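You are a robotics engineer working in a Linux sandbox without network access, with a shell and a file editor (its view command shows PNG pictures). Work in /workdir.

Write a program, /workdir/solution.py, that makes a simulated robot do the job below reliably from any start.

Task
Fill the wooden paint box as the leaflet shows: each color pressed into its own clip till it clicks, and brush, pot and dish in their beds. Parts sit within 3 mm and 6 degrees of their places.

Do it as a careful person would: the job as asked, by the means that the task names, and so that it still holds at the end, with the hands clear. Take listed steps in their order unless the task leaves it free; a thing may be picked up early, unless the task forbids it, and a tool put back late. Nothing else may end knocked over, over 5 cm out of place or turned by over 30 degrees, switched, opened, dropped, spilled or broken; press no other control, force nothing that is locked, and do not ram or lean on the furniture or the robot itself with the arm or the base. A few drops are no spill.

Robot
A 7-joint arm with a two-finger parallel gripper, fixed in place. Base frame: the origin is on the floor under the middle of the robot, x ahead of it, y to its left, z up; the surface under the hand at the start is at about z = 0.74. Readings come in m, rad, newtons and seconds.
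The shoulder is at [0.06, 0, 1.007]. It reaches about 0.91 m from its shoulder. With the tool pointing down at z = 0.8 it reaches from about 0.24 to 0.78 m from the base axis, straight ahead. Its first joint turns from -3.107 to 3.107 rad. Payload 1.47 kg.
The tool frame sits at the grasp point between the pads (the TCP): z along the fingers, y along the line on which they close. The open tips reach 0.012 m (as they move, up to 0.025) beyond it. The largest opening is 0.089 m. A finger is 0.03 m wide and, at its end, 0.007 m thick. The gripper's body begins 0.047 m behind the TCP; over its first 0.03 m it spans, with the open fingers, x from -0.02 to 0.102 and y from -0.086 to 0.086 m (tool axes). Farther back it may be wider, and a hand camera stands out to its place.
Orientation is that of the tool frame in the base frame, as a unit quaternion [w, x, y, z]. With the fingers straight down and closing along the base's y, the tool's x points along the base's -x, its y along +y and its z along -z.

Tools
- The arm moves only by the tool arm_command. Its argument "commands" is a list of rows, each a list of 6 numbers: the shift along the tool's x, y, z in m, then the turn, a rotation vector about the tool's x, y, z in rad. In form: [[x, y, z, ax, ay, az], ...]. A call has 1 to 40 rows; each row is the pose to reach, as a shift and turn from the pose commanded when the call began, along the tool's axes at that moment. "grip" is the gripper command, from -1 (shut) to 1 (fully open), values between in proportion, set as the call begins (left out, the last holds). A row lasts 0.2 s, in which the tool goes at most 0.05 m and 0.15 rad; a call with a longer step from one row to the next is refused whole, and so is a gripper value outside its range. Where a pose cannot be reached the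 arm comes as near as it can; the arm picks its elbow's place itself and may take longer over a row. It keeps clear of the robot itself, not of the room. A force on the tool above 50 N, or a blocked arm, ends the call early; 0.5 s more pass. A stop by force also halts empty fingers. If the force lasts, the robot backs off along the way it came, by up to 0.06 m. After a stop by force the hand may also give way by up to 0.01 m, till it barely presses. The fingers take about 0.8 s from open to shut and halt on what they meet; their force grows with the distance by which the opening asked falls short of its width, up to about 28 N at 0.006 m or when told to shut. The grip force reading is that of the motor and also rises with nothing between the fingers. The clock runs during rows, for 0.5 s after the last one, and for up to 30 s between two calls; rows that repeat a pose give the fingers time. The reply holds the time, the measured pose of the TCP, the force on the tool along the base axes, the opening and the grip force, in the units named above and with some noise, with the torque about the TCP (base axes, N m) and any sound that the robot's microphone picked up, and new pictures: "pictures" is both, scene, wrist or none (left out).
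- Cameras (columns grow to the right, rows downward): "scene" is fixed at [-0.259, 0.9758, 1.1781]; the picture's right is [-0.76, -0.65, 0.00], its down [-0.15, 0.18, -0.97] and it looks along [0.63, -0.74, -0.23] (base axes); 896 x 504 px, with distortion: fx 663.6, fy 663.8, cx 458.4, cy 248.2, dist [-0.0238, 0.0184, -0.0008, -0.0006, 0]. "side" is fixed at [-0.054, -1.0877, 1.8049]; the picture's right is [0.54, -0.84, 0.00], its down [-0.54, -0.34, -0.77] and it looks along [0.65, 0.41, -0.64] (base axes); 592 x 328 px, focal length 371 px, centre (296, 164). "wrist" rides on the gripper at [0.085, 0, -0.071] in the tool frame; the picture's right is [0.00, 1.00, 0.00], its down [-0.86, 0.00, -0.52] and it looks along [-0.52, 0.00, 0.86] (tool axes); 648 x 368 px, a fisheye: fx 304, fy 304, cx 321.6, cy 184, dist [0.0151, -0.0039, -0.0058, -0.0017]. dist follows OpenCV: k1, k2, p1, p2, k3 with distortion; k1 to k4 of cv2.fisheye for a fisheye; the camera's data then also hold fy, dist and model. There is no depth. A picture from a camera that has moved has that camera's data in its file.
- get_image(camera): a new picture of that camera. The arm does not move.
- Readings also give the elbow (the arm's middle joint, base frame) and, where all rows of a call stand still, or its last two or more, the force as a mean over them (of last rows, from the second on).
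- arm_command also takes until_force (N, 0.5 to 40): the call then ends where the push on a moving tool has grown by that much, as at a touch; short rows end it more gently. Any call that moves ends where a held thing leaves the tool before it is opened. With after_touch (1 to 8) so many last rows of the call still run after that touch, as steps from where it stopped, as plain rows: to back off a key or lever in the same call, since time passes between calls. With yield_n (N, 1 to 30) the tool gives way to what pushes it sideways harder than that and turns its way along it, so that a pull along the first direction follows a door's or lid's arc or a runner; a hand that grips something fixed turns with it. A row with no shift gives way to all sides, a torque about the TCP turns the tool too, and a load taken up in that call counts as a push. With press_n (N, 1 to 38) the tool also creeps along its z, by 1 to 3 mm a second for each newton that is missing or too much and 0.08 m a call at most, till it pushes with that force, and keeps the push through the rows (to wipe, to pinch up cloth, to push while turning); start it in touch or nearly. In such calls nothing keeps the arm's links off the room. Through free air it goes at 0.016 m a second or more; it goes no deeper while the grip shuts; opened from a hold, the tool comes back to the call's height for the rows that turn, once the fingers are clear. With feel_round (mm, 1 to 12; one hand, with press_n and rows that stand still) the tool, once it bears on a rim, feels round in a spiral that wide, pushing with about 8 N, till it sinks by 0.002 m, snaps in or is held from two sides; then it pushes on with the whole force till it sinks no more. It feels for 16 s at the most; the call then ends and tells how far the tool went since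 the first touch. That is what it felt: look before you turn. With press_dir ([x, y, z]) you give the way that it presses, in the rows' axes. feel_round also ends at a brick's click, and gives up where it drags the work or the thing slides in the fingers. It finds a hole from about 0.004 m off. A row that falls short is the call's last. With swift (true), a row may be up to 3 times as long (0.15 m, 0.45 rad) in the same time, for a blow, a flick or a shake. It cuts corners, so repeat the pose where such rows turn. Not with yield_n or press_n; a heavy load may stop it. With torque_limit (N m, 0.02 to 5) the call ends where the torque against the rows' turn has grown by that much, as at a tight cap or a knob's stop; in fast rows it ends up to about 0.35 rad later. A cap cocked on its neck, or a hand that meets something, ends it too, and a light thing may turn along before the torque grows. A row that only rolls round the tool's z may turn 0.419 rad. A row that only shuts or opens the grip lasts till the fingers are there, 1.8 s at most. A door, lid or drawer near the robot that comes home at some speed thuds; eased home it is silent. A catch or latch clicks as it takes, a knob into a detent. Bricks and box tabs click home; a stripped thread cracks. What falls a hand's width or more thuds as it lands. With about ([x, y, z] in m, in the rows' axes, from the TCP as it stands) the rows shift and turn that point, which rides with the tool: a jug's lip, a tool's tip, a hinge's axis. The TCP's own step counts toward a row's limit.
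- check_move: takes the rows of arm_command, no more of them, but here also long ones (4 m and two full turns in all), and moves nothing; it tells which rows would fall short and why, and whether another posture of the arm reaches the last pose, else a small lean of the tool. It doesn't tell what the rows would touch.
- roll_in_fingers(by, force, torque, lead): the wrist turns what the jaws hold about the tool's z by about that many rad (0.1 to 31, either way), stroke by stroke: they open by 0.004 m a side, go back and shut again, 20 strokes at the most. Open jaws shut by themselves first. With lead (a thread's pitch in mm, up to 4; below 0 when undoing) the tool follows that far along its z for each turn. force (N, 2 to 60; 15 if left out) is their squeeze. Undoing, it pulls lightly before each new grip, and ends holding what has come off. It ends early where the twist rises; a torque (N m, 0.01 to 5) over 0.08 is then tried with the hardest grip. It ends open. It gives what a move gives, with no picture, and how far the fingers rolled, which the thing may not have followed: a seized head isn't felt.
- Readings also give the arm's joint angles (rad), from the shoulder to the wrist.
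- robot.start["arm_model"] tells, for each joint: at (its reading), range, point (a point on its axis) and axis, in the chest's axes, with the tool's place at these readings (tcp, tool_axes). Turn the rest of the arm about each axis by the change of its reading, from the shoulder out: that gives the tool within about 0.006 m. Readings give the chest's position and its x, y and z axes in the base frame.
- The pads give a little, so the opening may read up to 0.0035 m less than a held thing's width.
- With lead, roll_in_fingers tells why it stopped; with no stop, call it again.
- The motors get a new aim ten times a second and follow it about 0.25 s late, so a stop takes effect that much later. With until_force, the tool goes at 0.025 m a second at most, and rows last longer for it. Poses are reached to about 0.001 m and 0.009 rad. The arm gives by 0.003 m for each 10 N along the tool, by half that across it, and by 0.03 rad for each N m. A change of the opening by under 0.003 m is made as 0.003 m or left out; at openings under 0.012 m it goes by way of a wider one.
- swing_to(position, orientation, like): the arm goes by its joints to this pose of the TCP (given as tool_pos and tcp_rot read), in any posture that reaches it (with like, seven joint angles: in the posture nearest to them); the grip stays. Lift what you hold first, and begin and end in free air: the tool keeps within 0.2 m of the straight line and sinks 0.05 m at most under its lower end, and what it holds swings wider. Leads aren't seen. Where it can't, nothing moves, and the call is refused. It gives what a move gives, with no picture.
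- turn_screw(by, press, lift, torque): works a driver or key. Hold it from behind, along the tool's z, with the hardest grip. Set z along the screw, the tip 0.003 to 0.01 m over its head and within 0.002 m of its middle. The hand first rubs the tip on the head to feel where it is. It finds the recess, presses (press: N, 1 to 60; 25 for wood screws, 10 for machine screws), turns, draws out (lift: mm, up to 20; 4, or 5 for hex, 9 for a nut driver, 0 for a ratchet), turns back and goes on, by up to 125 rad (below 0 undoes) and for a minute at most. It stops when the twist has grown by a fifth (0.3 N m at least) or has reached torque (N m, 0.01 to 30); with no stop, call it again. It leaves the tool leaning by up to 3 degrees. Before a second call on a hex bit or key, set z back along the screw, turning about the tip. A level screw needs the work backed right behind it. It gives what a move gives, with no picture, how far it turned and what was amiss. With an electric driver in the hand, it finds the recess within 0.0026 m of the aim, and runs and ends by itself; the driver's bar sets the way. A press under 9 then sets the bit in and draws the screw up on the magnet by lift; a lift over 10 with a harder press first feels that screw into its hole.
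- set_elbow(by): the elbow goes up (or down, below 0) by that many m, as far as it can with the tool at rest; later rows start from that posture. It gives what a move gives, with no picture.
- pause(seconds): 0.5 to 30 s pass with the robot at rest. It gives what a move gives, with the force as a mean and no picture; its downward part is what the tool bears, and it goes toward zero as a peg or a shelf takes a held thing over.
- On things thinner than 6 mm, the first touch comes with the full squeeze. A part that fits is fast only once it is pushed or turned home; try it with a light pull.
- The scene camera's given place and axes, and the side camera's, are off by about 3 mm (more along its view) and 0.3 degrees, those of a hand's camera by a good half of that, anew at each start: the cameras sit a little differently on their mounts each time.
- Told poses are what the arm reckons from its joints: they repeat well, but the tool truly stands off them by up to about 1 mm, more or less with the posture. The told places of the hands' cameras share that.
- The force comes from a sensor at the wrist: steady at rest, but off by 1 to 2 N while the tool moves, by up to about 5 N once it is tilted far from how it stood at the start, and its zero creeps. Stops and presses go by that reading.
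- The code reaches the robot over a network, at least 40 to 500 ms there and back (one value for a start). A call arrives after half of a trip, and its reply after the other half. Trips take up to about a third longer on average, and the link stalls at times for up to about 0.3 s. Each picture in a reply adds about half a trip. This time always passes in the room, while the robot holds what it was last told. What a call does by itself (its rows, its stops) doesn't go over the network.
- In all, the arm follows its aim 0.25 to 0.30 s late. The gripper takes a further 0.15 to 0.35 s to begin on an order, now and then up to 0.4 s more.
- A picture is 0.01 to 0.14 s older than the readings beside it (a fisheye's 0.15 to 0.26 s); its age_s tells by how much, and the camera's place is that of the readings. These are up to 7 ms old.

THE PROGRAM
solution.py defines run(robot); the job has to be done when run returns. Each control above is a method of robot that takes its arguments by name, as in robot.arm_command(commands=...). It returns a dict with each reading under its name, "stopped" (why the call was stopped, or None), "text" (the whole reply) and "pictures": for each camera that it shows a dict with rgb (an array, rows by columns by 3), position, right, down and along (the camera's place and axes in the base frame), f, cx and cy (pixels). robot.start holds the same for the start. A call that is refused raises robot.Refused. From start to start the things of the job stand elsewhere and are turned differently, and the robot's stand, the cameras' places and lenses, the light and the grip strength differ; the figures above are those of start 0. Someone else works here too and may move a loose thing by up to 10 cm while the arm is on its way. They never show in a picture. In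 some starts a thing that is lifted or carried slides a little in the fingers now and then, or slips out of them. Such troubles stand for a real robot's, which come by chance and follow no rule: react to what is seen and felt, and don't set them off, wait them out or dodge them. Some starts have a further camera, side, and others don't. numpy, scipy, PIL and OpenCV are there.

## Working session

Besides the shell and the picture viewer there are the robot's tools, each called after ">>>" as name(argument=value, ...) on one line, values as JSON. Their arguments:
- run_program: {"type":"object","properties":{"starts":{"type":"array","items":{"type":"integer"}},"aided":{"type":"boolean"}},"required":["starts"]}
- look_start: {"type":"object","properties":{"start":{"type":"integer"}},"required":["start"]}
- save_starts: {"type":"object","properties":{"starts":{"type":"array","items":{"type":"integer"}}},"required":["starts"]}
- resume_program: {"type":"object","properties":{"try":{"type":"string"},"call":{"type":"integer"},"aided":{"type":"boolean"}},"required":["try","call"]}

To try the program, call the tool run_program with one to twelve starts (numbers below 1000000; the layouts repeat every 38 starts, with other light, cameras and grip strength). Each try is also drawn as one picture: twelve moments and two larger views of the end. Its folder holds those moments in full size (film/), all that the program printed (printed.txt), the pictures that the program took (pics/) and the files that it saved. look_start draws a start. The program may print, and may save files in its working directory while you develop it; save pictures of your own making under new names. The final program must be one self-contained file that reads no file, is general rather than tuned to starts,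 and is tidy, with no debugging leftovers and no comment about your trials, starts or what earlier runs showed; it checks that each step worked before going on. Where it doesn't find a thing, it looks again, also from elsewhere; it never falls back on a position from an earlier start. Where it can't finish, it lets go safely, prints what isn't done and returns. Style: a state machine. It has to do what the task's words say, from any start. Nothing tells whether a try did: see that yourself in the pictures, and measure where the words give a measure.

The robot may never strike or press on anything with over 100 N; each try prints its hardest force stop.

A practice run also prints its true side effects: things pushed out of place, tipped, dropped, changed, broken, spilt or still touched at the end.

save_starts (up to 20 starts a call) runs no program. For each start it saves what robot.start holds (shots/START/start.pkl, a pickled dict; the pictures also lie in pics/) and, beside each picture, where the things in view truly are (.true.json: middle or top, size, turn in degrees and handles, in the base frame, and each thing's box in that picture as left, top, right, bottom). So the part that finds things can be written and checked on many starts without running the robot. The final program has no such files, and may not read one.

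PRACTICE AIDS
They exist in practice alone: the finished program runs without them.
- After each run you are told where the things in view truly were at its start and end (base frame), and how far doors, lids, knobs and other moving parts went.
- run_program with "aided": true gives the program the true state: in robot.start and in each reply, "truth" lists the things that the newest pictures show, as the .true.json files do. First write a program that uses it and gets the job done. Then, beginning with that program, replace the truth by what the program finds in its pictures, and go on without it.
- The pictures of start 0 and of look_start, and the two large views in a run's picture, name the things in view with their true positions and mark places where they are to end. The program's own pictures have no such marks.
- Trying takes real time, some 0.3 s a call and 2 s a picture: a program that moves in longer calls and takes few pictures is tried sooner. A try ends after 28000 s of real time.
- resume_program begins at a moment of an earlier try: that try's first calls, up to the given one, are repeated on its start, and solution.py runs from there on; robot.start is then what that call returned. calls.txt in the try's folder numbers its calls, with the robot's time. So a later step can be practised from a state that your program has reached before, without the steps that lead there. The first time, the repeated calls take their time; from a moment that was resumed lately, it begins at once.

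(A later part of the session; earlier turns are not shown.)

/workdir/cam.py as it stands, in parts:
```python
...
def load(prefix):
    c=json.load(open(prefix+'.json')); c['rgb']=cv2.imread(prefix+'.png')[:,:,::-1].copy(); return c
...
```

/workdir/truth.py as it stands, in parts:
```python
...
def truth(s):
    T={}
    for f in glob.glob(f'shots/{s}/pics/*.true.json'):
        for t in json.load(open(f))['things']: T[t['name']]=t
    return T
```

```bash
cd /workdir; cat src/d_world.py src/d2_sight.py
```

```text
# ---------------------------------------------------------------- the table and what stands on it

def kind_of(name):
    return name if name in HALF_SIZES else "pan"


def height_of(kind, axes):
    """How far the middle of a thing lies over its lowest point."""
    half, upward = HALF_SIZES[kind], np.abs(axes[..., 2, :])
    if kind == "brush":
        return half[0] * upward[..., 0] + half[1]
    if kind == "pan":
        return upward @ half
    return half[0] * np.hypot(upward[..., 0], upward[..., 1]) + half[2] * upward[..., 2]


def body_points(kind):
    half = HALF_SIZES[kind]
    if kind in ("dish", "pot"):
        return np.vstack([circle(half[0], side * half[2], 12) for side in (1, -1)])
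    return block_points(-half, half, 0.012)


def block_distance(points, pose, half):
    """Signed distance of points from a block."""
    beyond = np.abs((points - pose[:3, 3]) @ pose[:3, :3]) - half
    return np.linalg.norm(np.maximum(beyond, 0), axis=-1) + np.minimum(beyond.max(axis=-1), 0)


def within(points, pose, half):
    return (np.abs(((points - pose[:3, 3]) @ pose[:3, :3])[..., :2]) < half[:2]).all(axis=-1)


@dataclass(eq=False)
class Thing:
    """A loose part. Its look names the outline that fits it; a pan has a tint once its paint has been seen."""
    look: str
    pose: np.ndarray
    tint: np.ndarray = None

    @property
    def kind(self):
        return kind_of(self.look)

    @property
    def position(self):
        return self.pose[:3, 3]

    @property
    def tilt(self):
        return angle_between(self.pose[:3, 2], UP)


@dataclass
class World:
    box: np.ndarray
    mat: np.ndarray
    loose: list = field(default_factory=list)
    seated: list = field(default_factory=list)
    doubts: list = field(default_factory=list)

    @property
    def mat_height(self):
        return self.mat[2, 3]

    def on_mat(self, points, margin=0.0):
        return within(points, self.mat, MAT_HALF - margin)

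    def in_box(self, points, margin=0.0):
        return within(points, self.box, BOX_HALF - margin)

    def by_leaflet(self, points):
        return within(points, self.mat @ make_pose((0, MAT_HALF[1] + 0.192, 0)), np.array([LEAFLET_HALF[0] + 0.01, 0.2]))

    def ground(self, points):
        return self.mat_height + np.where(self.in_box(points), BOX_FLOOR, np.where(self.on_mat(points), 0, -MAT_THICKNESS))

    def levels_near(self, point, size):
        """The heights on which a thing of this size may rest near the point."""
        around = point + circle(size, 0, 12)
        heights = set(self.ground(around).round(5))
        if self.in_box(point, -0.01):
            heights |= {self.mat_height + CLIP_TOP, self.mat_height + BOX_FLOOR + 2 * HALF_SIZES["pan"][2]}
        if any(block_distance(point, *rest) < size for rest in self.rests()):
            heights.add(self.mat_height + REST_HALF[2])
        return sorted(heights)

    def place_of(self, name):
        return self.box @ make_pose((*PLACES[name], BOX_FLOOR + HALF_SIZES[kind_of(name)][2]))

    def named(self, name):
        """The loose thing that goes by this name, or None. Pans share out the colors that are still missing."""
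        things = [thing for thing in self.loose if thing.kind == kind_of(name)]
        if name not in COLORS:
            return things[-1] if things else None
        missing = [color for color in COLORS if color not in self.seated]
        costs = np.full((len(missing), len(things) + len(missing)), 0.7)
        for (row, color), (column, thing) in itertools.product(enumerate(missing), enumerate(things)):
            costs[row, column] = 0.6 if thing.tint is None else tint_gap(thing.tint, color)
        column = linear_sum_assignment(costs)[1][missing.index(name)]
        return things[column] if column < len(things) else None

    def rests(self):
        return [(self.mat @ make_pose((*place, 0)), REST_HALF) for place in REST_PLACES]

    def parts(self, without=None):
        """The rests and all parts of the kit, as (pose, half size) blocks."""
        return (self.rests() + [(self.place_of(name), HALF_SIZES[kind_of(name)]) for name in self.seated]
                + [(thing.pose, HALF_SIZES[thing.kind]) for thing in self.loose if thing is not without])

    def explains(self, point, margin):
        """Whether something known stands at this point of the table."""
        column = point + np.arange(-0.02, 0.02, 0.004)[:, None] * UP
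        return any(block_distance(column, *part).min() < margin for part in self.parts())

    def furniture(self):
        """The box, the leaflet on its easel and the room beside the table."""
        foot = make_pose((0, MAT_HALF[1] - 0.004, -MAT_THICKNESS), turn((-LEAFLET_LEAN, 0, 0)))
        blocks = [(self.mat @ foot @ make_pose((0, 0.1, LEAFLET_HALF[1])), np.insert(LEAFLET_HALF, 1, 0.1) + 0.004),
                  (self.mat @ make_pose((MAT_HALF[0] + 0.43, 0, 0)), np.array([0.2, 2, 0.25])),
                  (self.box, np.r_[BOX_HALF, CLIP_TOP])]
        for axis, side in itertools.product((0, 1), (1, -1)):
            middle, half = np.zeros(3), np.r_[BOX_HALF, BOX_HEIGHT]
            middle[axis], half[axis] = side * (BOX_HALF[axis] - BOX_WALL / 2), BOX_WALL / 2
            blocks.append((self.box @ make_pose(middle), half))
        return blocks

    def obstacles(self, without=None):
        table = (self.mat @ make_pose((0, 0, -MAT_THICKNESS - 0.1)), np.array([2, 2, 0.1]))
        mat = (self.mat @ make_pose((0, 0, -0.1)), np.r_[MAT_HALF, 0.1])
        return [table, mat] + self.furniture() + self.parts(without)

    def roomy(self, tools, opening, load=None, margin=0.012):
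        """Which tool poses are in reach and well clear of everything, with the points of a load in the hand."""
        groups = [hand_points(opening), fingertip_points(opening)] + ([] if load is None else [load])
        gaps = np.min([clearance(tools, points, self.obstacles()) for points in groups], axis=0)
        return reachable(np.asarray(tools)) & (gaps > margin)

    def route(self, start, goal, opening, load=None):
        """Tool poses from start to goal, by way of higher and nearer ones where the direct line is blocked."""
        def via(tool, rise, pull):
            return shifted(tool, rise * UP - pull * level(azimuth(tool[:3, 3])) * (np.hypot(*tool[:2, 3]) > 0.55))

        detours = [(0, 0), (0.03, 0), (0.03, 0.05), (0.07, 0), (0.06, 0.1), (0.12, 0.1), (0.12, 0.2)]
        for margin, (rise, pull) in itertools.product((0.012, 0.003), detours):
            stops = [start, via(start, rise, pull), via(goal, rise, pull), goal] if rise else [start, goal]
            pairs = list(zip(stops, stops[1:]))
            fine = [pose for a, b in pairs for pose in line_between(a, b, 0.015)]
            if self.roomy(fine, opening, load, margin).all():
                return [pose for a, b in pairs for pose in line_between(a, b)]
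        raise Setback("no clear way there")

    def viewpoint(self, target, heading, distance=0.1635, leans=(0, 10, 20, 30, 40, -10)):
        """A tool pose whose camera looks at the target from about this side, leaning outward only as far as it must."""
        for aside, lean, farther in itertools.product((0, 0.45, -0.45, 0.9, -0.9), np.radians(leans), (0, 0.025)):
            axes = pointing_down(heading + aside)
            tool = make_pose(target - axes @ (CAMERA_PLACE + (distance + farther) * CAMERA_AXIS), axes)
            tool = turned_about(tool, target, lean * level(azimuth(target) - np.pi / 2))
            if twist_allowed(tool) and self.roomy([tool], FULL_OPENING, margin=0.014)[0]:
                return tool
        return None


def tint_gap(tint, color):
    """How unlike a paint color this tint is; strong tints vary more."""
    wanted = np.array(TINTS[color])
    return np.linalg.norm(tint - wanted) / (1 + 0.5 * np.linalg.norm(wanted))


def clearance(tools, points, blocks):
    """For each tool pose, the least distance of these tool-frame points from the blocks, up to 5 cm."""
    cloud = apply(np.asarray(tools), points)
    middles = cloud.mean(axis=-2)
    size = np.linalg.norm(points - points.mean(axis=0), axis=1).max()
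    least = np.full(cloud.shape[:-2], 0.05)
    for pose, half in blocks:
        near = block_distance(middles, pose, half) < size + 0.05
        if near.any():
            least[near] = np.minimum(least[near], block_distance(cloud[near], pose, half).min(axis=-1))
    return least


# ---------------------------------------------------------------- finding the box and the mat

def overhead_grid(frame, half, step):
    """A level grid of points round a frame's origin, with rows along its x axis."""
    xs, ys = (np.arange(-round(size / step), round(size / step) + 1) * step for size in half)
    return apply(frame, np.stack(np.broadcast_arrays(*np.meshgrid(xs, ys), 0.0), axis=-1))


def match_rectangle(views, height, cue, half, border, step=0.004):
    """The level rectangle inside which a cue stands out most against its border, with its y axis pointing away."""
    grid = overhead_grid(make_pose((0.55, 0, height)), (0.5, 0.85), step)
    pixels = [view.project(grid) for view in views]
    seen = np.array([view.sees(place) for view, place in zip(views, pixels)])
    colors = np.array([view.colors(place) for view, place in zip(views, pixels)])
    strength = np.sum(seen * (cues_of(colors) @ cue), axis=0) / np.maximum(seen.sum(axis=0), 1)
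    strength = np.where(seen.any(axis=0), strength, strength[seen.any(axis=0)].mean())
    best = (-np.inf, None)
    for heading in np.radians(np.arange(-180, 0, 3)):
        local = np.abs(overhead_grid(make_pose(axes=turn(-heading * UP)), [np.hypot(*half) + 2 * border] * 2, step))
        beyond = (local[..., :2] - half).max(axis=-1)
        inside, outside = beyond < 0, (beyond >= 0) & (beyond < border)
        response = cv2.filter2D(strength, -1, inside / inside.sum() - outside / outside.sum())
        if response.max() > best[0]:
            best = (response.max(), make_pose(grid.reshape(-1, 3)[response.argmax()], turn(heading * UP)))
    return best[1]


def find_box(view, mat_height):
    """The box's pose from one picture, or None."""
    box = match_rectangle([view], mat_height + CLIP_TOP, WHITE, BOX_HALF - BOX_WALL, BOX_WALL)
    box = refine([view], shifted(box, -CLIP_TOP * UP), OUTLINES["box"], FLAT, (8, 5, 3, 2))
    return box if quality([view], box, OUTLINES["box"]) > 0.45 else None


def find_mat(views, mat_height):
    mat = match_rectangle(views, mat_height, PURPLE, MAT_HALF, 0.03)
    return refine(views, mat, OUTLINES["mat"], FLAT, (10, 6, 3))


def balance(view, box):
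    """Sets the camera's gains so that the floor of the box looks white."""
    pixels = view.project(overhead_grid(shifted(box, BOX_FLOOR * UP), BOX_HALF - 0.015, 0.004))
    white = np.median(view.colors(pixels)[view.sees(pixels)], axis=0)
    view.camera.gains = view.camera.gains * white.mean() / white


def calibrate(views, box):
    """Corrects the camera's mount so that all views agree on a box whose height is known. Returns the box."""
    def place(values, view):
        return view.pose @ np.linalg.inv(nudged(np.eye(4), values[6:])) @ np.linalg.inv(view.pose) @ nudged(box, values)

    values = adjust(place, FLAT + (0.002,) * 3 + (0.004,) * 3, views, OUTLINES["box"], (10, 6, 3, 2, 2))
    views[0].camera.mount = views[0].camera.mount @ nudged(np.eye(4), values[6:])
    return nudged(box, values)
```

```bash
cd /workdir; cat src/d3_things.py src/e_arm.py; cat dv.py t_sur.py t_box.py
```

```text
# ---------------------------------------------------------------- finding the loose things

def chroma(colors):
    logs = np.log(colors + 12)
    return logs[..., (0, 2)] - logs[..., 1:2]


def oddness(views, world, grid):
    """For each point of a level grid, how unlike the mat and the table it looks in the views that show it best."""
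    total, weights = np.zeros((2,) + grid.shape[:2])
    surfaces = (world.on_mat(grid, 0.01) & ~world.in_box(grid, -0.01), ~world.on_mat(grid, -0.01))
    for view in views:
        pixels = view.project(grid)
        steepness = unit(view.position - grid)[..., 2]
        seen = view.sees(pixels) & (steepness > 0.6)
        tints = chroma(cv2.GaussianBlur(view.colors(pixels), (0, 0), 1.0))
        unlike = np.full(grid.shape[:2], 8.0)
        for surface in surfaces:
            plain = tints[seen & surface]
            if len(plain) > 300:
                usual = np.median(plain, axis=0)
                distances = np.linalg.norm(plain - usual, axis=1)
                scatter = np.cov(plain[distances < np.percentile(distances, 85)].T) + np.eye(2) * 0.015 ** 2
                unlike = np.minimum(unlike, np.linalg.norm((tints - usual) @ np.linalg.cholesky(np.linalg.inv(scatter)), axis=-1))
        total += seen * steepness ** 10 * unlike
        weights += seen * steepness ** 10
    return total / (weights + 1e-9)


def spots(views, world, frame, half):
    """Places in an area, outside the box, where something lies; the plainest first."""
    grid = overhead_grid(shifted(frame, (world.mat_height + 0.011 - frame[2, 3]) * UP), half, 0.002)
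    odd = (oddness(views, world, grid) > 4.5) & ~world.in_box(grid, -0.004) & ~world.by_leaflet(grid)
    crowd, found = cv2.GaussianBlur(odd.astype(np.float32), (0, 0), 4), []
    while crowd.max() > 0.4 and len(found) < 45:
        row, column = np.unravel_index(crowd.argmax(), crowd.shape)
        found.append(grid[row, column])
        cv2.circle(crowd, (int(column), int(row)), 11, 0, -1)
    return found


def resting_axes(look):
    """The ways in which a pan, the dish or the pot may lie."""
    def spun(axes, span):
        return [turn(np.radians(heading) * UP) @ axes for heading in range(0, span, 12)]

    leans = [np.eye(3)] + [turn(0.45 * level(k * np.pi / 4)) for k in range(8)]
    on_side, on_end = turn((0, np.pi / 2, 0)), turn((np.pi / 2, 0, 0))
    if look in ("dish", "pot"):
        return leans + spun(on_side, 360)
    span = 180 if look == "blank" else 360
    return [axes for lean in leans for axes in spun(lean, 180)] + spun(on_side, span) + spun(on_end, span)


def search(views, world, look, near, radius, choices):
    """The pose near a place, with about one of these orientations, in which an outline fits the pictures best."""
    outline, kind = OUTLINES[look], kind_of(look)
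    offsets = overhead_grid(np.eye(4), (radius, radius), 0.0018).reshape(-1, 3)
    offsets = offsets[np.linalg.norm(offsets, axis=1) < radius + 0.001]
    levels = world.levels_near(near, HALF_SIZES[kind].max() + 0.003)
    shifts = np.vstack([offsets + (height - near[2]) * UP for height in levels])
    guesses = []
    for axes in choices:
        pose = make_pose(near + height_of(kind, axes) * UP, axes)
        merits = merit(*support(views, pose, outline[::2], shifts, 1.3))
        guesses.append((merits.max(), shifted(pose, shifts[merits.argmax()])))
    guesses.sort(key=lambda guess: -guess[0])
    return best_of(views, [Thing(look, refine(views, pose, outline, FREE)) for _, pose in guesses[:4]])


def best_of(views, things):
    return max(things, key=lambda thing: merit(*support(views, thing.pose, OUTLINES[thing.look]))[0])


def read_tint(views, pan):
    """The tint of a pan's paint, or None where no picture shows the paint."""
    middle, normal = apply(pan.pose, PAINT_HALF[None] * UP)[0], pan.pose[:3, 2]
    tints = []
    for view in views:
        paint = view.project(overhead_grid(shifted(pan.pose, middle - pan.position), (0.005, 0.009), 0.002))
        border = view.project(apply(pan.pose, patch(rectangle(PAINT_HALF + 0.0006, 0.008), WHITE)[:, 0]))
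        if (normal @ unit(view.position - middle) > 0.25 and view.sees(paint).all()
                and quality([view], pan.pose, PAINTS[pan.look]) > 0.35):
            color = np.median(view.colors(paint).reshape(-1, 3), axis=0)
            white = np.percentile(view.colors(border).mean(axis=-1), 70)
            tints.append([*chroma(color), np.log((color.mean() + 12) / (white + 12)) + 0.3 * (1 - normal[2])])
    return np.mean(tints, axis=0) if tints else None


def search_pan(views, world, near, radius):
    """Looks for a pan by its paint, else as a plain block whose paint is white or turned away."""
    pan = search(views, world, "pan", near, radius, resting_axes("pan"))
    if quality(views, pan.pose, PAINTS["pan"]) < 0.75:
        block = search(views, world, "blank", near, radius, resting_axes("blank")).pose
        ways = itertools.product(PAINTS, (block, block @ make_pose(axes=turn((0, np.pi, 0)))))
        pan = best_of(views, [pan] + [Thing(look, refine(views, pose, OUTLINES[look], FREE, (2, 2))) for look, pose in ways])
    pan.tint = read_tint(views, pan)
    return pan


def search_brush(views, world, near, radius, heading):
    choices = [turn((heading + aside) * UP) @ turn((0, dip, 0))
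               for aside in np.radians(np.arange(-4, 5, 2)) for dip in (0, -0.05, 0.05, -0.1, 0.1)]
    brush = search(views, world, "brush", near, radius, choices)
    along = brush.pose[:3, 0]
    across = unit(np.cross(UP, along))
    brush.pose[:3, :3] = np.column_stack([along, across, np.cross(along, across)])
    return brush


def settled(views, world, thing):
    """Where a thing lies flat on the ground, fits it again with that knowledge."""
    ups = thing.pose[:3, :3].T * np.sign(thing.pose[2, :3, None])
    up = ups[np.argmax(ups[:, 2])]
    pose = turned_about(thing.pose, thing.position, swing(up, UP))
    height = world.ground(thing.position) + height_of(thing.kind, pose[:3, :3])
    if angle_between(up, UP) < (0.025 if thing.kind == "brush" else 0.14) and abs(height - pose[2, 3]) < 0.004:
        thing.pose = refine(views, pose, OUTLINES[thing.look], LEVEL, (2, 2))
        thing.pose[2, 3] = height
    return thing


def confirmed(views, world, thing):
    """The thing, if every picture bears it out; else None."""
    shares = [quality([view], thing.pose, OUTLINES[thing.look]) for view in views]
    return settled(views, world, thing) if min(shares) > 0.4 and np.mean(shares) > 0.6 else None


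def recognise(views, world, place):
    """The pan, dish or pot that these pictures show near a place, or None."""
    options = [search_pan(views, world, place, 0.01)]
    if options[0].look == "white" or quality(views, options[0].pose, PAINTS["pan"]) < 0.75:
        options += [search(views, world, kind, place, 0.02, resting_axes(kind)) for kind in ("dish", "pot")]
    return confirmed(views, world, best_of(views, options))


def views_of(views, point, size=0.02):
    """The two views that show a place best."""
    showing = [view for view in views if view.sees(view.project(point + circle(size, 0, 8))).all()]
    return sorted(showing, key=lambda view: np.linalg.norm(view.position - point))[:2]


def find_brush(views, world):
    """Finds the brush by its blue handle."""
    handle_half = np.array([(HALF_SIZES["brush"][0] + BRUSH_BAND[0]) / 2, 0.006])
    handle = match_rectangle(views, world.mat_height + 0.008, BLUE, handle_half, 0.01, 0.002)
    headings = heading_of(handle[:3, 0]) + np.array([0, np.pi])
    offset = HALF_SIZES["brush"][0] - handle_half[0]
    for view in views_of(views, handle[:3, 3], 0.03):
        ways = [search_brush([view], world, handle[:3, 3] + offset * level(heading), 0.012, heading) for heading in headings]
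        brush = confirmed([view], world, best_of([view], ways))
        if brush:
            return brush
    return None


def discover(views, world, places):
    """Adds to the world what lies at those of these places that it does not yet explain."""
    for place in places:
        if not world.explains(place, 0.008):
            things = (recognise([view], world, place) for view in views_of(views, place))
            thing = next((thing for thing in things if thing and not world.explains(thing.position, 0.002)), None)
            if thing:
                world.loose.append(thing)
            else:
                world.doubts.append(place)


# ---------------------------------------------------------------- the arm

class Arm:
    """Sends poses to the robot and keeps track of the commanded pose and the latest readings."""

    def __init__(self, robot):
        self.robot, self.camera, self.snaps = robot, Camera(), 0
        self.read(robot.start)
        self.aim = self.tool

    def read(self, reply):
        w, x, y, z = reply["tcp_rot"]
        self.reply, self.opening = reply, reply["finger_gap"]
        self.tool = make_pose(reply["tool_pos"], Rotation.from_quat([x, y, z, w]).as_matrix())
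        self.force = np.array(reply.get("mean force", reply["contact_force"]))
        heard = " ".join(line for line in reply["text"].splitlines() if line.startswith("heard"))
        self.snaps += "snap" in heard or "click" in heard

    def view(self):
        """The picture of the latest reply, or else a new one."""
        pictures = self.reply.get("pictures") or {}
        if "wrist" not in pictures:
            pictures = self.robot.get_image(camera="wrist")["pictures"]
        return View(pictures["wrist"], self.tool, self.opening, self.camera)

    def rows_to(self, poses):
        steps = np.linalg.inv(self.aim) @ np.array(poses)
        return np.hstack([steps[:, :3, 3], rotvec_of(steps[:, :3, :3])]).tolist()

    def send(self, poses, opening=None, picture=False, **options):
        """One call through these poses. Tells whether it ran to its end."""
        if opening is not None:
            options["grip"] = float(np.clip(2 * opening / FULL_OPENING - 1, -1, 1))
        if picture:
            options["pictures"] = "wrist"
        self.read(self.robot.arm_command(commands=self.rows_to(poses), **options))
        self.aim = poses[-1]
        if self.reply["stopped"]:
            self.aim = self.tool
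        elif np.linalg.norm(self.force) < 2:
            self.resync()
        return not self.reply["stopped"]

    def resync(self):
        """In free air the commanded pose cannot be far from the measured one."""
        slip = np.linalg.inv(self.aim) @ self.tool
        if np.linalg.norm(slip[:3, 3]) > 0.002 or np.linalg.norm(rotvec_of(slip[:3, :3])) > 0.02:
            self.aim = self.tool

    def follow(self, poses, opening=None, picture=False):
        """Goes through free air, in as many calls as it takes."""
        poses = list(poses) + [poses[-1]] * (2 if picture else 0)
        while poses:
            turns = np.linalg.norm(np.array(self.rows_to(poses[:40]))[:, 3:], axis=1)
            count = int(np.argmax(turns > 2.8)) or len(turns)
            part, poses = poses[:count], poses[count:]
            done = self.send(part, opening, picture and not poses)
            if not done or np.linalg.norm(self.tool[:3, 3] - part[-1][:3, 3]) > 0.004 or self.aim_missed(part[-1]):
                raise Setback(f"the arm did not get there ({self.reply['stopped']})")
            opening = None

    def aim_missed(self, goal):
        return np.linalg.norm(rotvec_of(goal[:3, :3].T @ self.tool[:3, :3])) > 0.03

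    def feel(self, goal, force=2.5, step=0.002):
        """Goes straight toward the goal until it touches. Tells whether it touched."""
        count = int(np.clip(np.ceil(np.linalg.norm(goal[:3, 3] - self.aim[:3, 3]) / step), 1, 40))
        poses = [make_pose(position, goal[:3, :3])
                 for position in np.linspace(self.aim[:3, 3], goal[:3, 3], count + 1)[1:]]
        return not self.send(poses, until_force=force)

    def set_opening(self, opening, picture=False):
        self.send([self.aim], opening, picture)

    def swing_to(self, goal):
        """Goes by the joints into the plain elbow-up posture."""
        x, y, z, w = Rotation.from_matrix(goal[:3, :3]).as_quat().tolist()
        like = [azimuth(goal[:3, 3]), 0.0, 0.0, 2.0, 0.0, 1.3, -lean_and_twist(goal)[1]]
        self.read(self.robot.swing_to(position=goal[:3, 3].tolist(), orientation=[w, x, y, z],
                                      like=[float(angle) for angle in like]))
        self.aim = goal
        self.resync()
import pickle,glob,numpy as np,cv2
def data(s):
    return pickle.load(open(glob.glob(f'runs/00[89]_start{s}/data.pkl')[0],'rb'))
def sheet(ims,out,cols,scale=1.0):
    ims=[cv2.resize(i,None,fx=scale,fy=scale,interpolation=cv2.INTER_CUBIC if scale>1 else cv2.INTER_AREA) if scale!=1 else i for i in ims]
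    h=max(i.shape[0] for i in ims);w=max(i.shape[1] for i in ims)
    M=np.zeros(((len(ims)+cols-1)//cols*h,cols*w,3),np.uint8)
    for k,i in enumerate(ims):
        M[k//cols*h:k//cols*h+i.shape[0],k%cols*w:k%cols*w+i.shape[1]]=i if i.ndim==3 else i[...,None]
    cv2.imwrite(out,M[...,::-1])
STARTS=[1,3,6,9,10,16,21,25,30,34,37]
def tname(k): return k+' paint pan' if k not in('pot','dish','brush') else {'pot':'water pot','dish':'mixing dish','brush':'water brush'}[k]
def crop(v,p,r=55):
    c=v.project(np.array(p)).round().astype(int)
    im=cv2.copyMakeBorder(v.rgb,r+200,r+200,r+200,r+200,cv2.BORDER_CONSTANT)
    return im[c[1]+200:c[1]+200+2*r,c[0]+200:c[0]+200+2*r]
def calibrated(s):
    import lib
    D=data(s); m,g,box,mat=pickle.load(open('v/cal.pkl','rb'))[s]
    cam=lib.Camera(m,g)
    return D,[lib.View(d['picture'],d['tool'],d['opening'],cam) for d in D],lib.World(box,mat)
from t_fit import *
for s in map(int,sys.argv[1:]):
    D,V,W=calibrated(s); off=W.box[:3,3]-np.array(D[1]['truth']['wooden paint box']['centre']); off[2]=0
    sv=[v for v,d in zip(V,D) if d['tag']=='survey']; T=D[9]['truth']
    t0=time.time()
    b=find_brush(sv,W)
    if b: W.loose.append(b)
    t1=time.time()
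    S=spots(sv,W,W.mat@make_pose((0,-0.1,0)),(0.55,0.3))
    discover(sv,W,S)
    print(s,'spots',len(S),'things',len(W.loose),'doubts',len(W.doubts),'time',round(t1-t0,1),round(time.time()-t1,1))
    used=[]
    for k in LEAFLET_ORDER:
        th=W.named(k); t=T[tname(k)]
        if th is None: print('   MISSING',k,t['tilt']); continue
        used.append(th)
        e=(th.position-t['centre']-off)*1e3; q=quality(views_of(sv,th.position)[:1],th.pose,OUTLINES[th.look])
        gap=None if th.tint is None else round(tint_gap(th.tint,k),2)
        if np.abs(e).max()>5 or abs(np.degrees(th.tilt)-t['tilt'])>30 or (gap or 0)>0.3 or k=='brush': print('  ',k,th.look,e.round(1),round(np.degrees(th.tilt)),t['tilt'],'q',round(q,2),gap)
    for th in W.loose:
        if th not in used: print('   EXTRA',th.look,((th.position-W.mat[:3,3])@W.mat[:3,:3]).round(3),round(np.degrees(th.tilt)),th.tint,quality(views_of(sv,th.position)[:1],th.pose,OUTLINES[th.look]).round(2))
    th=W.named('brush')
    if th:
        vs=[v for v,d in zip(V,D) if d['tag']=='close brush']; n=confirmed(vs,W,search_brush(vs,W,th.position,0.01,heading_of(th.pose[:3,0]))); t=T['water brush']
        print('   close brush',None if n is None else (((n.position-t['centre']-off)@n.pose[:3,:3]*1e3).round(1),round(np.degrees(n.tilt),1),round(np.degrees(wrap(heading_of(n.pose[:3,0])-np.radians(t['yaw']))),1),[quality([v],n.pose,OUTLINES['brush']).round(2) for v in vs]))
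from dv import *
from lib import *
import time
def setup(s,verbose=False):
    D=data(s); cam=Camera()
    V=[View(d['picture'],d['tool'],d['opening'],cam) for d in D]
    t=time.time()
    box=find_box(V[1],0.749); q0=quality([V[1]],box,OUTLINES['box'])
    balance(V[1],box)
    bv=[v for v,d in zip(V,D) if d['tag']=='box']
    box=calibrate(bv+[V[1]],box)
    sv=[v for v,d in zip(V,D) if d['tag']=='survey']
    t1=time.time()
    mat=find_mat(sv,0.749)
    if verbose:
        tb=np.array(D[1]['truth']['wooden paint box']['centre'])
        ind=np.array([refine([v],box,OUTLINES['box'],FLAT)[:2,3]-box[:2,3] for v in bv+[V[1]]])*1e3
        print(s,round(q0,2),np.round((box[:2,3]-tb[:2])*1e3,1),round(np.degrees(heading_of(box[:3,0])),2),'mount',np.round(cam.mount[:3,3]*1e3,1),np.round(np.degrees(rotvec_of(cam.mount[:3,:3])),2),'ind',np.abs(ind).max(1).round(2),
          'q',np.round([quality([v],box,OUTLINES['box']) for v in bv],2),'mat',np.round((mat[:2,3]-tb[:2])*1e3,1),round(np.degrees(heading_of(mat[:3,0])),1),round(quality(sv,mat,OUTLINES['mat']),2),round(t1-t,1),round(time.time()-t1,1))
    return D,V,cam,World(box,mat)
if __name__=='__main__':
    C={}
    for s in STARTS:
        D,V,cam,W=setup(s,True); C[s]=(cam.mount,cam.gains,W.box,W.mat)
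    pickle.dump(C,open('v/cal.pkl','wb'))
```

```bash
cd /workdir; cat t_fit.py dev_collect.py truth.py m.py; ls runs | head -50; ls v | head -80
```

```text
from dv import *
from lib import *
import time,sys
rng=np.random.default_rng(0)
def draw(v,pose,outline,r=55,k=2):
    im=np.clip(v.image*v.camera.gains,0,255).astype(np.uint8)
    c=v.project(pose[:3,3]).round().astype(int)
    im=cv2.copyMakeBorder(im,r+300,r+300,r+300,r+300,cv2.BORDER_CONSTANT)[c[1]+300:c[1]+300+2*r,c[0]+300:c[0]+300+2*r]
    im=cv2.resize(im,None,fx=k,fy=k,interpolation=cv2.INTER_CUBIC)
    _,px,_=v.trace(pose,outline)
    for p in (px-c+r+0.5)*k-0.5: cv2.circle(im,tuple((p*8).round().astype(int).tolist()),8,(0,255,0),-1,cv2.LINE_AA,3)
    return im
if __name__=='__main__':
  R={}
  for s in map(int,sys.argv[1:]):
    D,V,W=calibrated(s); off=W.box[:3,3]-np.array(D[1]['truth']['wooden paint box']['centre']); off[2]=0
    out=[]
    t0=time.time()
    for k in COLORS+('dish','pot'):
        I=[i for i,d in enumerate(D) if d['tag']=='close '+k]; vs=[V[i] for i in I]
        t=D[I[-1]]['truth'][tname(k)]; p=np.array(t['centre'])
        near=p+rng.normal(0,0.003,3)
        res=[search(vs,W,kind,near,0.01)+(kind,) for kind in (('pan','blank') if k in COLORS else (k,))]
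        pose,m,kind=max(res,key=lambda r:r[1])
        e=(pose[:3,3]-p-off)*1e3; tilt=np.degrees(angle_between(pose[:3,2],UP))
        dy=(np.degrees(heading_of(pose[:3,1]))-90-t['yaw']+90)%180-90
        q=quality(vs,pose,OUTLINES[kind])
        R[s,k]=(pose,kind)
        bad=np.abs(e).max()>1.6 or abs(tilt-t['tilt'])>4 or (k in COLORS and abs(dy)>3 and t['tilt']==0) or q<0.6
        out.append(q)
        if bad: print(' ',s,k,kind,e.round(1),'tilt',round(tilt),t['tilt'],'dyaw',round(dy,1),'q',round(q,2),[round(r[1]) for r in res],'BAD' if bad else '')
    print(s,np.round(out,2),round(time.time()-t0,1))
  pickle.dump(R,open(f'v/fit{sys.argv[1]}.pkl','wb'))


import pickle
def run(robot):
    arm=Arm(robot)
    rng=np.random.default_rng(0)
    T={}
    def upd():
        for t in arm.reply.get('truth',[]): T[t['name']]=t
    D=[]
    def snap(tag):
        upd(); D.append(dict(tag=tag,picture=arm.reply['pictures']['wrist'],tool=arm.tool,opening=arm.opening,truth=dict(T),joints=arm.reply['joint angles']))
        if 0: print(tag,arm.reply['time_s'],np.round(arm.tool[:3,3],3),np.round(arm.reply['joint angles'],1),np.degrees(lean_and_twist(arm.tool)[1]).round(),np.degrees(np.linalg.norm(lean_and_twist(arm.tool)[0])).round())
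    snap('start')
    home=make_pose((0.48,0.08,1.05),turn(0.45*level(-np.pi/2))@pointing_down(0.1))
    arm.swing_to(home); arm.follow([home],picture=True); snap('home')
    b=np.array(T['wooden paint box']['centre'])-[0,0,0.01]
    box=make_pose(b,turn((0,0,-np.pi/2)))
    W=World(box,box@make_pose((0,MAT_FROM_BOX,0)))
    def go(tool,tag):
        if tool is None: print('NO VIEW',tag); return
        try:
            arm.follow(W.route(arm.aim,tool,FULL_OPENING),picture=True); snap(tag)
        except Setback as e: print('SETBACK',tag,e,arm.reply['text'])
    for x in (0.36,0.15,-0.15,-0.36):
        pass
    for u,v in [(-0.33,0.12),(-0.11,0.12),(0.11,0.12),(0.33,0.12),(0.33,-0.1),(0.11,-0.1),(-0.11,-0.1),(-0.33,-0.1)]:
        p=apply(box,np.array([[u,v,0]]))[0]
        go(W.viewpoint(p,azimuth(p),0.26,leans=(25,15,35,5,45)),'survey')
    for n,t in T.items():
        k=n.split()[0] if 'pan' in n else n.split()[-1]
        if k in LEAFLET_ORDER: W.things[k]=make_pose(t['centre'],turn((0,0,np.radians(t['yaw']))))
    for u,h,d in [(0,0,0.2),(-0.02,np.pi/2,0.17),(0.02,-np.pi/2,0.17),(0,0.7,0.15)]:
        go(W.viewpoint(apply(box,np.array([[u,0,0.015]]))[0],h,d),'box')
    side=1
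    for k in sorted(W.things,key=lambda k:azimuth(W.things[k][:3,3])):
        p=W.things[k][:3,3]+rng.normal(0,0.004,3)*[1,1,0]
        for s in (side,-side):
            go(W.viewpoint(p,azimuth(p)+s*np.pi/2),'close '+k)
        side=-side
    pickle.dump(D,open('data.pkl','wb'))
import json,glob,numpy as np
def truth(s):
    T={}
    for f in glob.glob(f'shots/{s}/pics/*.true.json'):
        for t in json.load(open(f))['things']: T[t['name']]=t
    return T
import cv2,numpy as np,sys
def mont(files,out,cols,scale=1.0):
    ims=[cv2.imread(f) for f in files]
    ims=[cv2.resize(i,None,fx=scale,fy=scale,interpolation=cv2.INTER_CUBIC if scale>1 else cv2.INTER_AREA) for i in ims]
    h=max(i.shape[0] for i in ims);w=max(i.shape[1] for i in ims)
    rows=(len(ims)+cols-1)//cols
    M=np.zeros((rows*h,cols*w,3),np.uint8)
    for k,i in enumerate(ims):
        M[k//cols*h:k//cols*h+i.shape[0],k%cols*w:k%cols*w+i.shape[1]]=i
    cv2.imwrite(out,M)
if __name__=='__main__':
    mont(sys.argv[4:],sys.argv[1],int(sys.argv[2]),float(sys.argv[3]))
002_start1
004_start0
005_start0
006_start0
007_start0
008_start34
009_start1
009_start10
009_start16
009_start21
009_start25
009_start3
009_start30
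009_start37
009_start6
009_start9
010_start25
010_start9
a.png
b.png
c.png
cal.pkl
col.pkl
fit1.pkl
fit21.pkl
g.npy
o1
o2
```

View /workdir/start0/pics/000_scene.png

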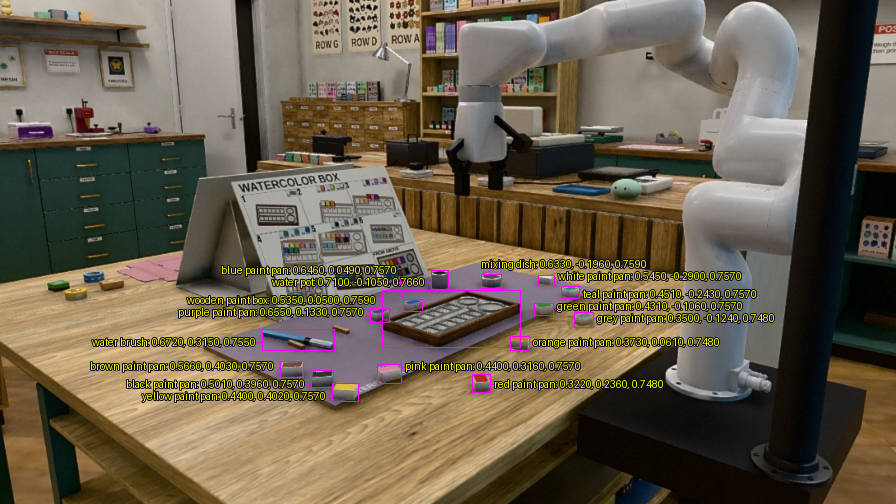

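View /workdir/start0/pics/000_wrist.png

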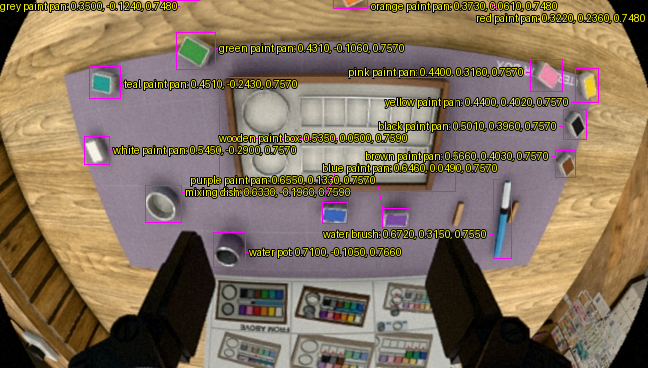

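```bash
cd /workdir; cat > /tmp/st.py <<'E'
import sys; sys.path.insert(0,'/workdir')
from truth import *
for s in range(38):
    T=truth(s); b=np.array(T['wooden paint box']['centre']); o=[]
    for n,t in T.items():
        if ('pan' in n or n in('water pot','mixing dish','water brush')) and t.get('tilt',0)>1:
            c=np.array(t['centre']); u=-(c[1]-b[1]); v=c[0]-b[0]-0.075
            o.append(f"{n.split()[0] if 'pan' in n else n.split()[1]}:{t['tilt']:.0f}({u*1e3:.0f},{v*1e3:.0f},{(c[2]-.74)*1e3:.0f})")
    print(s,b[:2].round(2),' '.join(o))
E
python /tmp/st.py; python - <<'E'
import json,glob
print(json.dumps(json.load(open(glob.glob('/workdir/shots/1/pics/*wrist.true.json')[0])))[:1200])
E
```

```text
0 [0.54 0.05] brush:90(-265,62,15)
{"time_s": 0.0, "things": [{"name": "water pot", "centre": [0.701, -0.034, 0.766], "size": [0.038, 0.038, 0.034], "yaw": 48.0, "tilt": 0, "foot_top_z": [0.749, 0.783], "box": [137, 293, 154, 315]}, {"name": "mixing dish", "centre": [0.736, -0.216, 0.759], "size": [0.048, 0.048, 0.02], "yaw": -74.0, "tilt": 0, "foot_top_z": [0.749, 0.769], "box": [89, 290, 110, 312]}, {"name": "water brush", "centre": [0.632, 0.469, 0.755], "size": [0.152, 0.012, 0.012], "yaw": -141.0, "tilt": 0, "foot_top_z": [0.749, 0.761], "box": [357, 269, 407, 314]}, {"name": "white paint pan", "centre": [0.356, -0.142, 0.748], "size": [0.022, 0.032, 0.016], "yaw": 173.0, "tilt": 0, "foot_top_z": [0.74, 0.756], "box": [44, 158, 62, 174]}, {"name": "yellow paint pan", "centre": [0.413, 0.108, 0.751], "size": [0.022, 0.032, 0.016], "yaw": -173.0, "tilt": 90, "foot_top_z": [0.74, 0.762], "box": [154, 186, 178, 203]}, {"name": "orange paint pan", "centre": [0.53, -0.123, 0.757], "size": [0.022, 0.032, 0.016], "yaw": -23.0, "tilt": 0, "foot_top_z": [0.749, 0.765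], "box": [80, 234, 97, 251]}, {"name": "red paint pan", "centre": [0.42, 0.247, 0.754], "size": [0.022, 0.032, 0.016], "yaw": -89.0, "tilt": 24, "foot_top_zTraceback (most recent call last):
  File "/tmp/st.py", line 4, in <module>
    T=truth(s); b=np.array(T['wooden paint box']['centre']); o=[]
                           ~^^^^^^^^^^^^^^^^^^^^
KeyError: 'wooden paint box'
```

```bash
cd /workdir; cat > /tmp/st.py <<'E'
import sys; sys.path.insert(0,'/workdir')
from truth import *
for s in range(38):
    T=truth(s); o=[]
    if 'wooden paint box' not in T: print(s,'nobox',len(T),list(T)[:30] if s==1 else ''); continue
    b=np.array(T['wooden paint box']['centre'])
    for n,t in T.items():
        if ('pan' in n or n in('water pot','mixing dish')) and t.get('tilt',0)>1:
            c=np.array(t['centre']); u=-(c[1]-b[1]); v=c[0]-b[0]-0.075
            o.append(f"{n.split()[0] if 'pan' in n else n.split()[1]}:{t['tilt']:.0f}({u*1e3:.0f},{v*1e3:.0f},{(c[2]-.74)*1e3:.0f})")
    print(s,b[:2].round(2),len(T),' '.join(o))
E
python /tmp/st.py; ls shots/1/pics
```

```text
0 [0.54 0.05] 16 
1 nobox 15 ['water pot', 'mixing dish', 'water brush', 'white paint pan', 'yellow paint pan', 'orange paint pan', 'red paint pan', 'pink paint pan', 'purple paint pan', 'blue paint pan', 'teal paint pan', 'green paint pan', 'brown paint pan', 'grey paint pan', 'black paint pan']
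2 nobox 15 
3 [0.54 0.15] 16 red:21(-27,-195,13)
4 [0.54 0.2 ] 16 teal:31(386,-124,15) black:22(-198,-189,14)
5 [0.58 0.15] 16 yellow:26(10,-186,15) black:23(-317,-189,14)
6 [0.54 0.1 ] 16 orange:90(75,-200,11)
7 [0.54 0.1 ] 16 
8 [0.54 0.1 ] 16 teal:23(13,-188,14) black:25(73,-187,15)
9 [ 0.54 -0.05] 16 teal:90(193,-202,11)
10 [0.58 0.1 ] 16 white:27(197,-187,15) brown:28(-231,-193,12)
11 [0.54 0.05] 16 yellow:29(-386,-114,15)
12 [0.54 0.25] 16 teal:30(17,-185,16) grey:22(284,-190,14) black:21(-40,-189,14)
13 [0.54 0.05] 16 yellow:21(-118,-191,14)
14 [0.54 0.05] 16 
15 nobox 16 
16 [0.58 0.  ] 16 dish:23(384,-21,18) white:20(287,-191,14)
17 [0.58 0.15] 16 white:28(11,-186,15)
18 [0.54 0.2 ] 16 white:22(390,-39,13) yellow:22(-332,-194,13) green:17(348,-196,13)
19 [0.58 0.05] 16 orange:17(128,-196,13) red:21(-389,-136,14)
20 [0.54 0.15] 16 
21 [0.58 0.1 ] 16 white:21(390,-126,14) brown:27(92,-185,15)
22 [0.58 0.15] 16 orange:21(322,-190,14) green:28(386,-67,15) brown:24(-48,-187,15)
23 [0.54 0.2 ] 16 pink:29(-385,-82,16) teal:29(385,-54,16)
24 [0.54 0.05] 16 black:30(-99,-196,12)
25 [0.58 0.25] 16 
26 [0.54 0.05] 16 pink:21(4,-193,13) brown:18(-305,-193,13) black:28(-161,-185,16)
27 [0.54 0.05] 16 yellow:22(-283,-191,13) brown:20(-188,-194,13)
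28 [0.54 0.05] 16 white:29(213,-187,15) red:20(-291,-191,13)
29 [0.54 0.25] 16 green:24(272,-188,14)
30 [0.54 0.2 ] 16 red:24(-137,-187,15) teal:20(185,-191,14)
31 nobox 15 
32 [ 0.54 -0.25] 16 orange:22(390,-118,13) black:25(-252,-200,12)
33 nobox 15 
34 [0.58 0.15] 16 orange:90(138,-200,11) red:90(-401,-141,11)
35 [0.54 0.2 ] 16 pink:36(-81,-194,12) black:21(-3,-191,13)
36 [0.64 0.1 ] 16 yellow:23(-161,-189,14) pink:30(-396,-36,12) grey:24(250,-187,15)
37 [0.54 0.2 ] 16 teal:90(405,-41,11) green:23(388,-124,14)
000_scene.json
000_scene.png
000_scene.true.json
000_side.json
000_side.png
000_side.true.json
000_wrist.json
000_wrist.png
000_wrist.true.json
```

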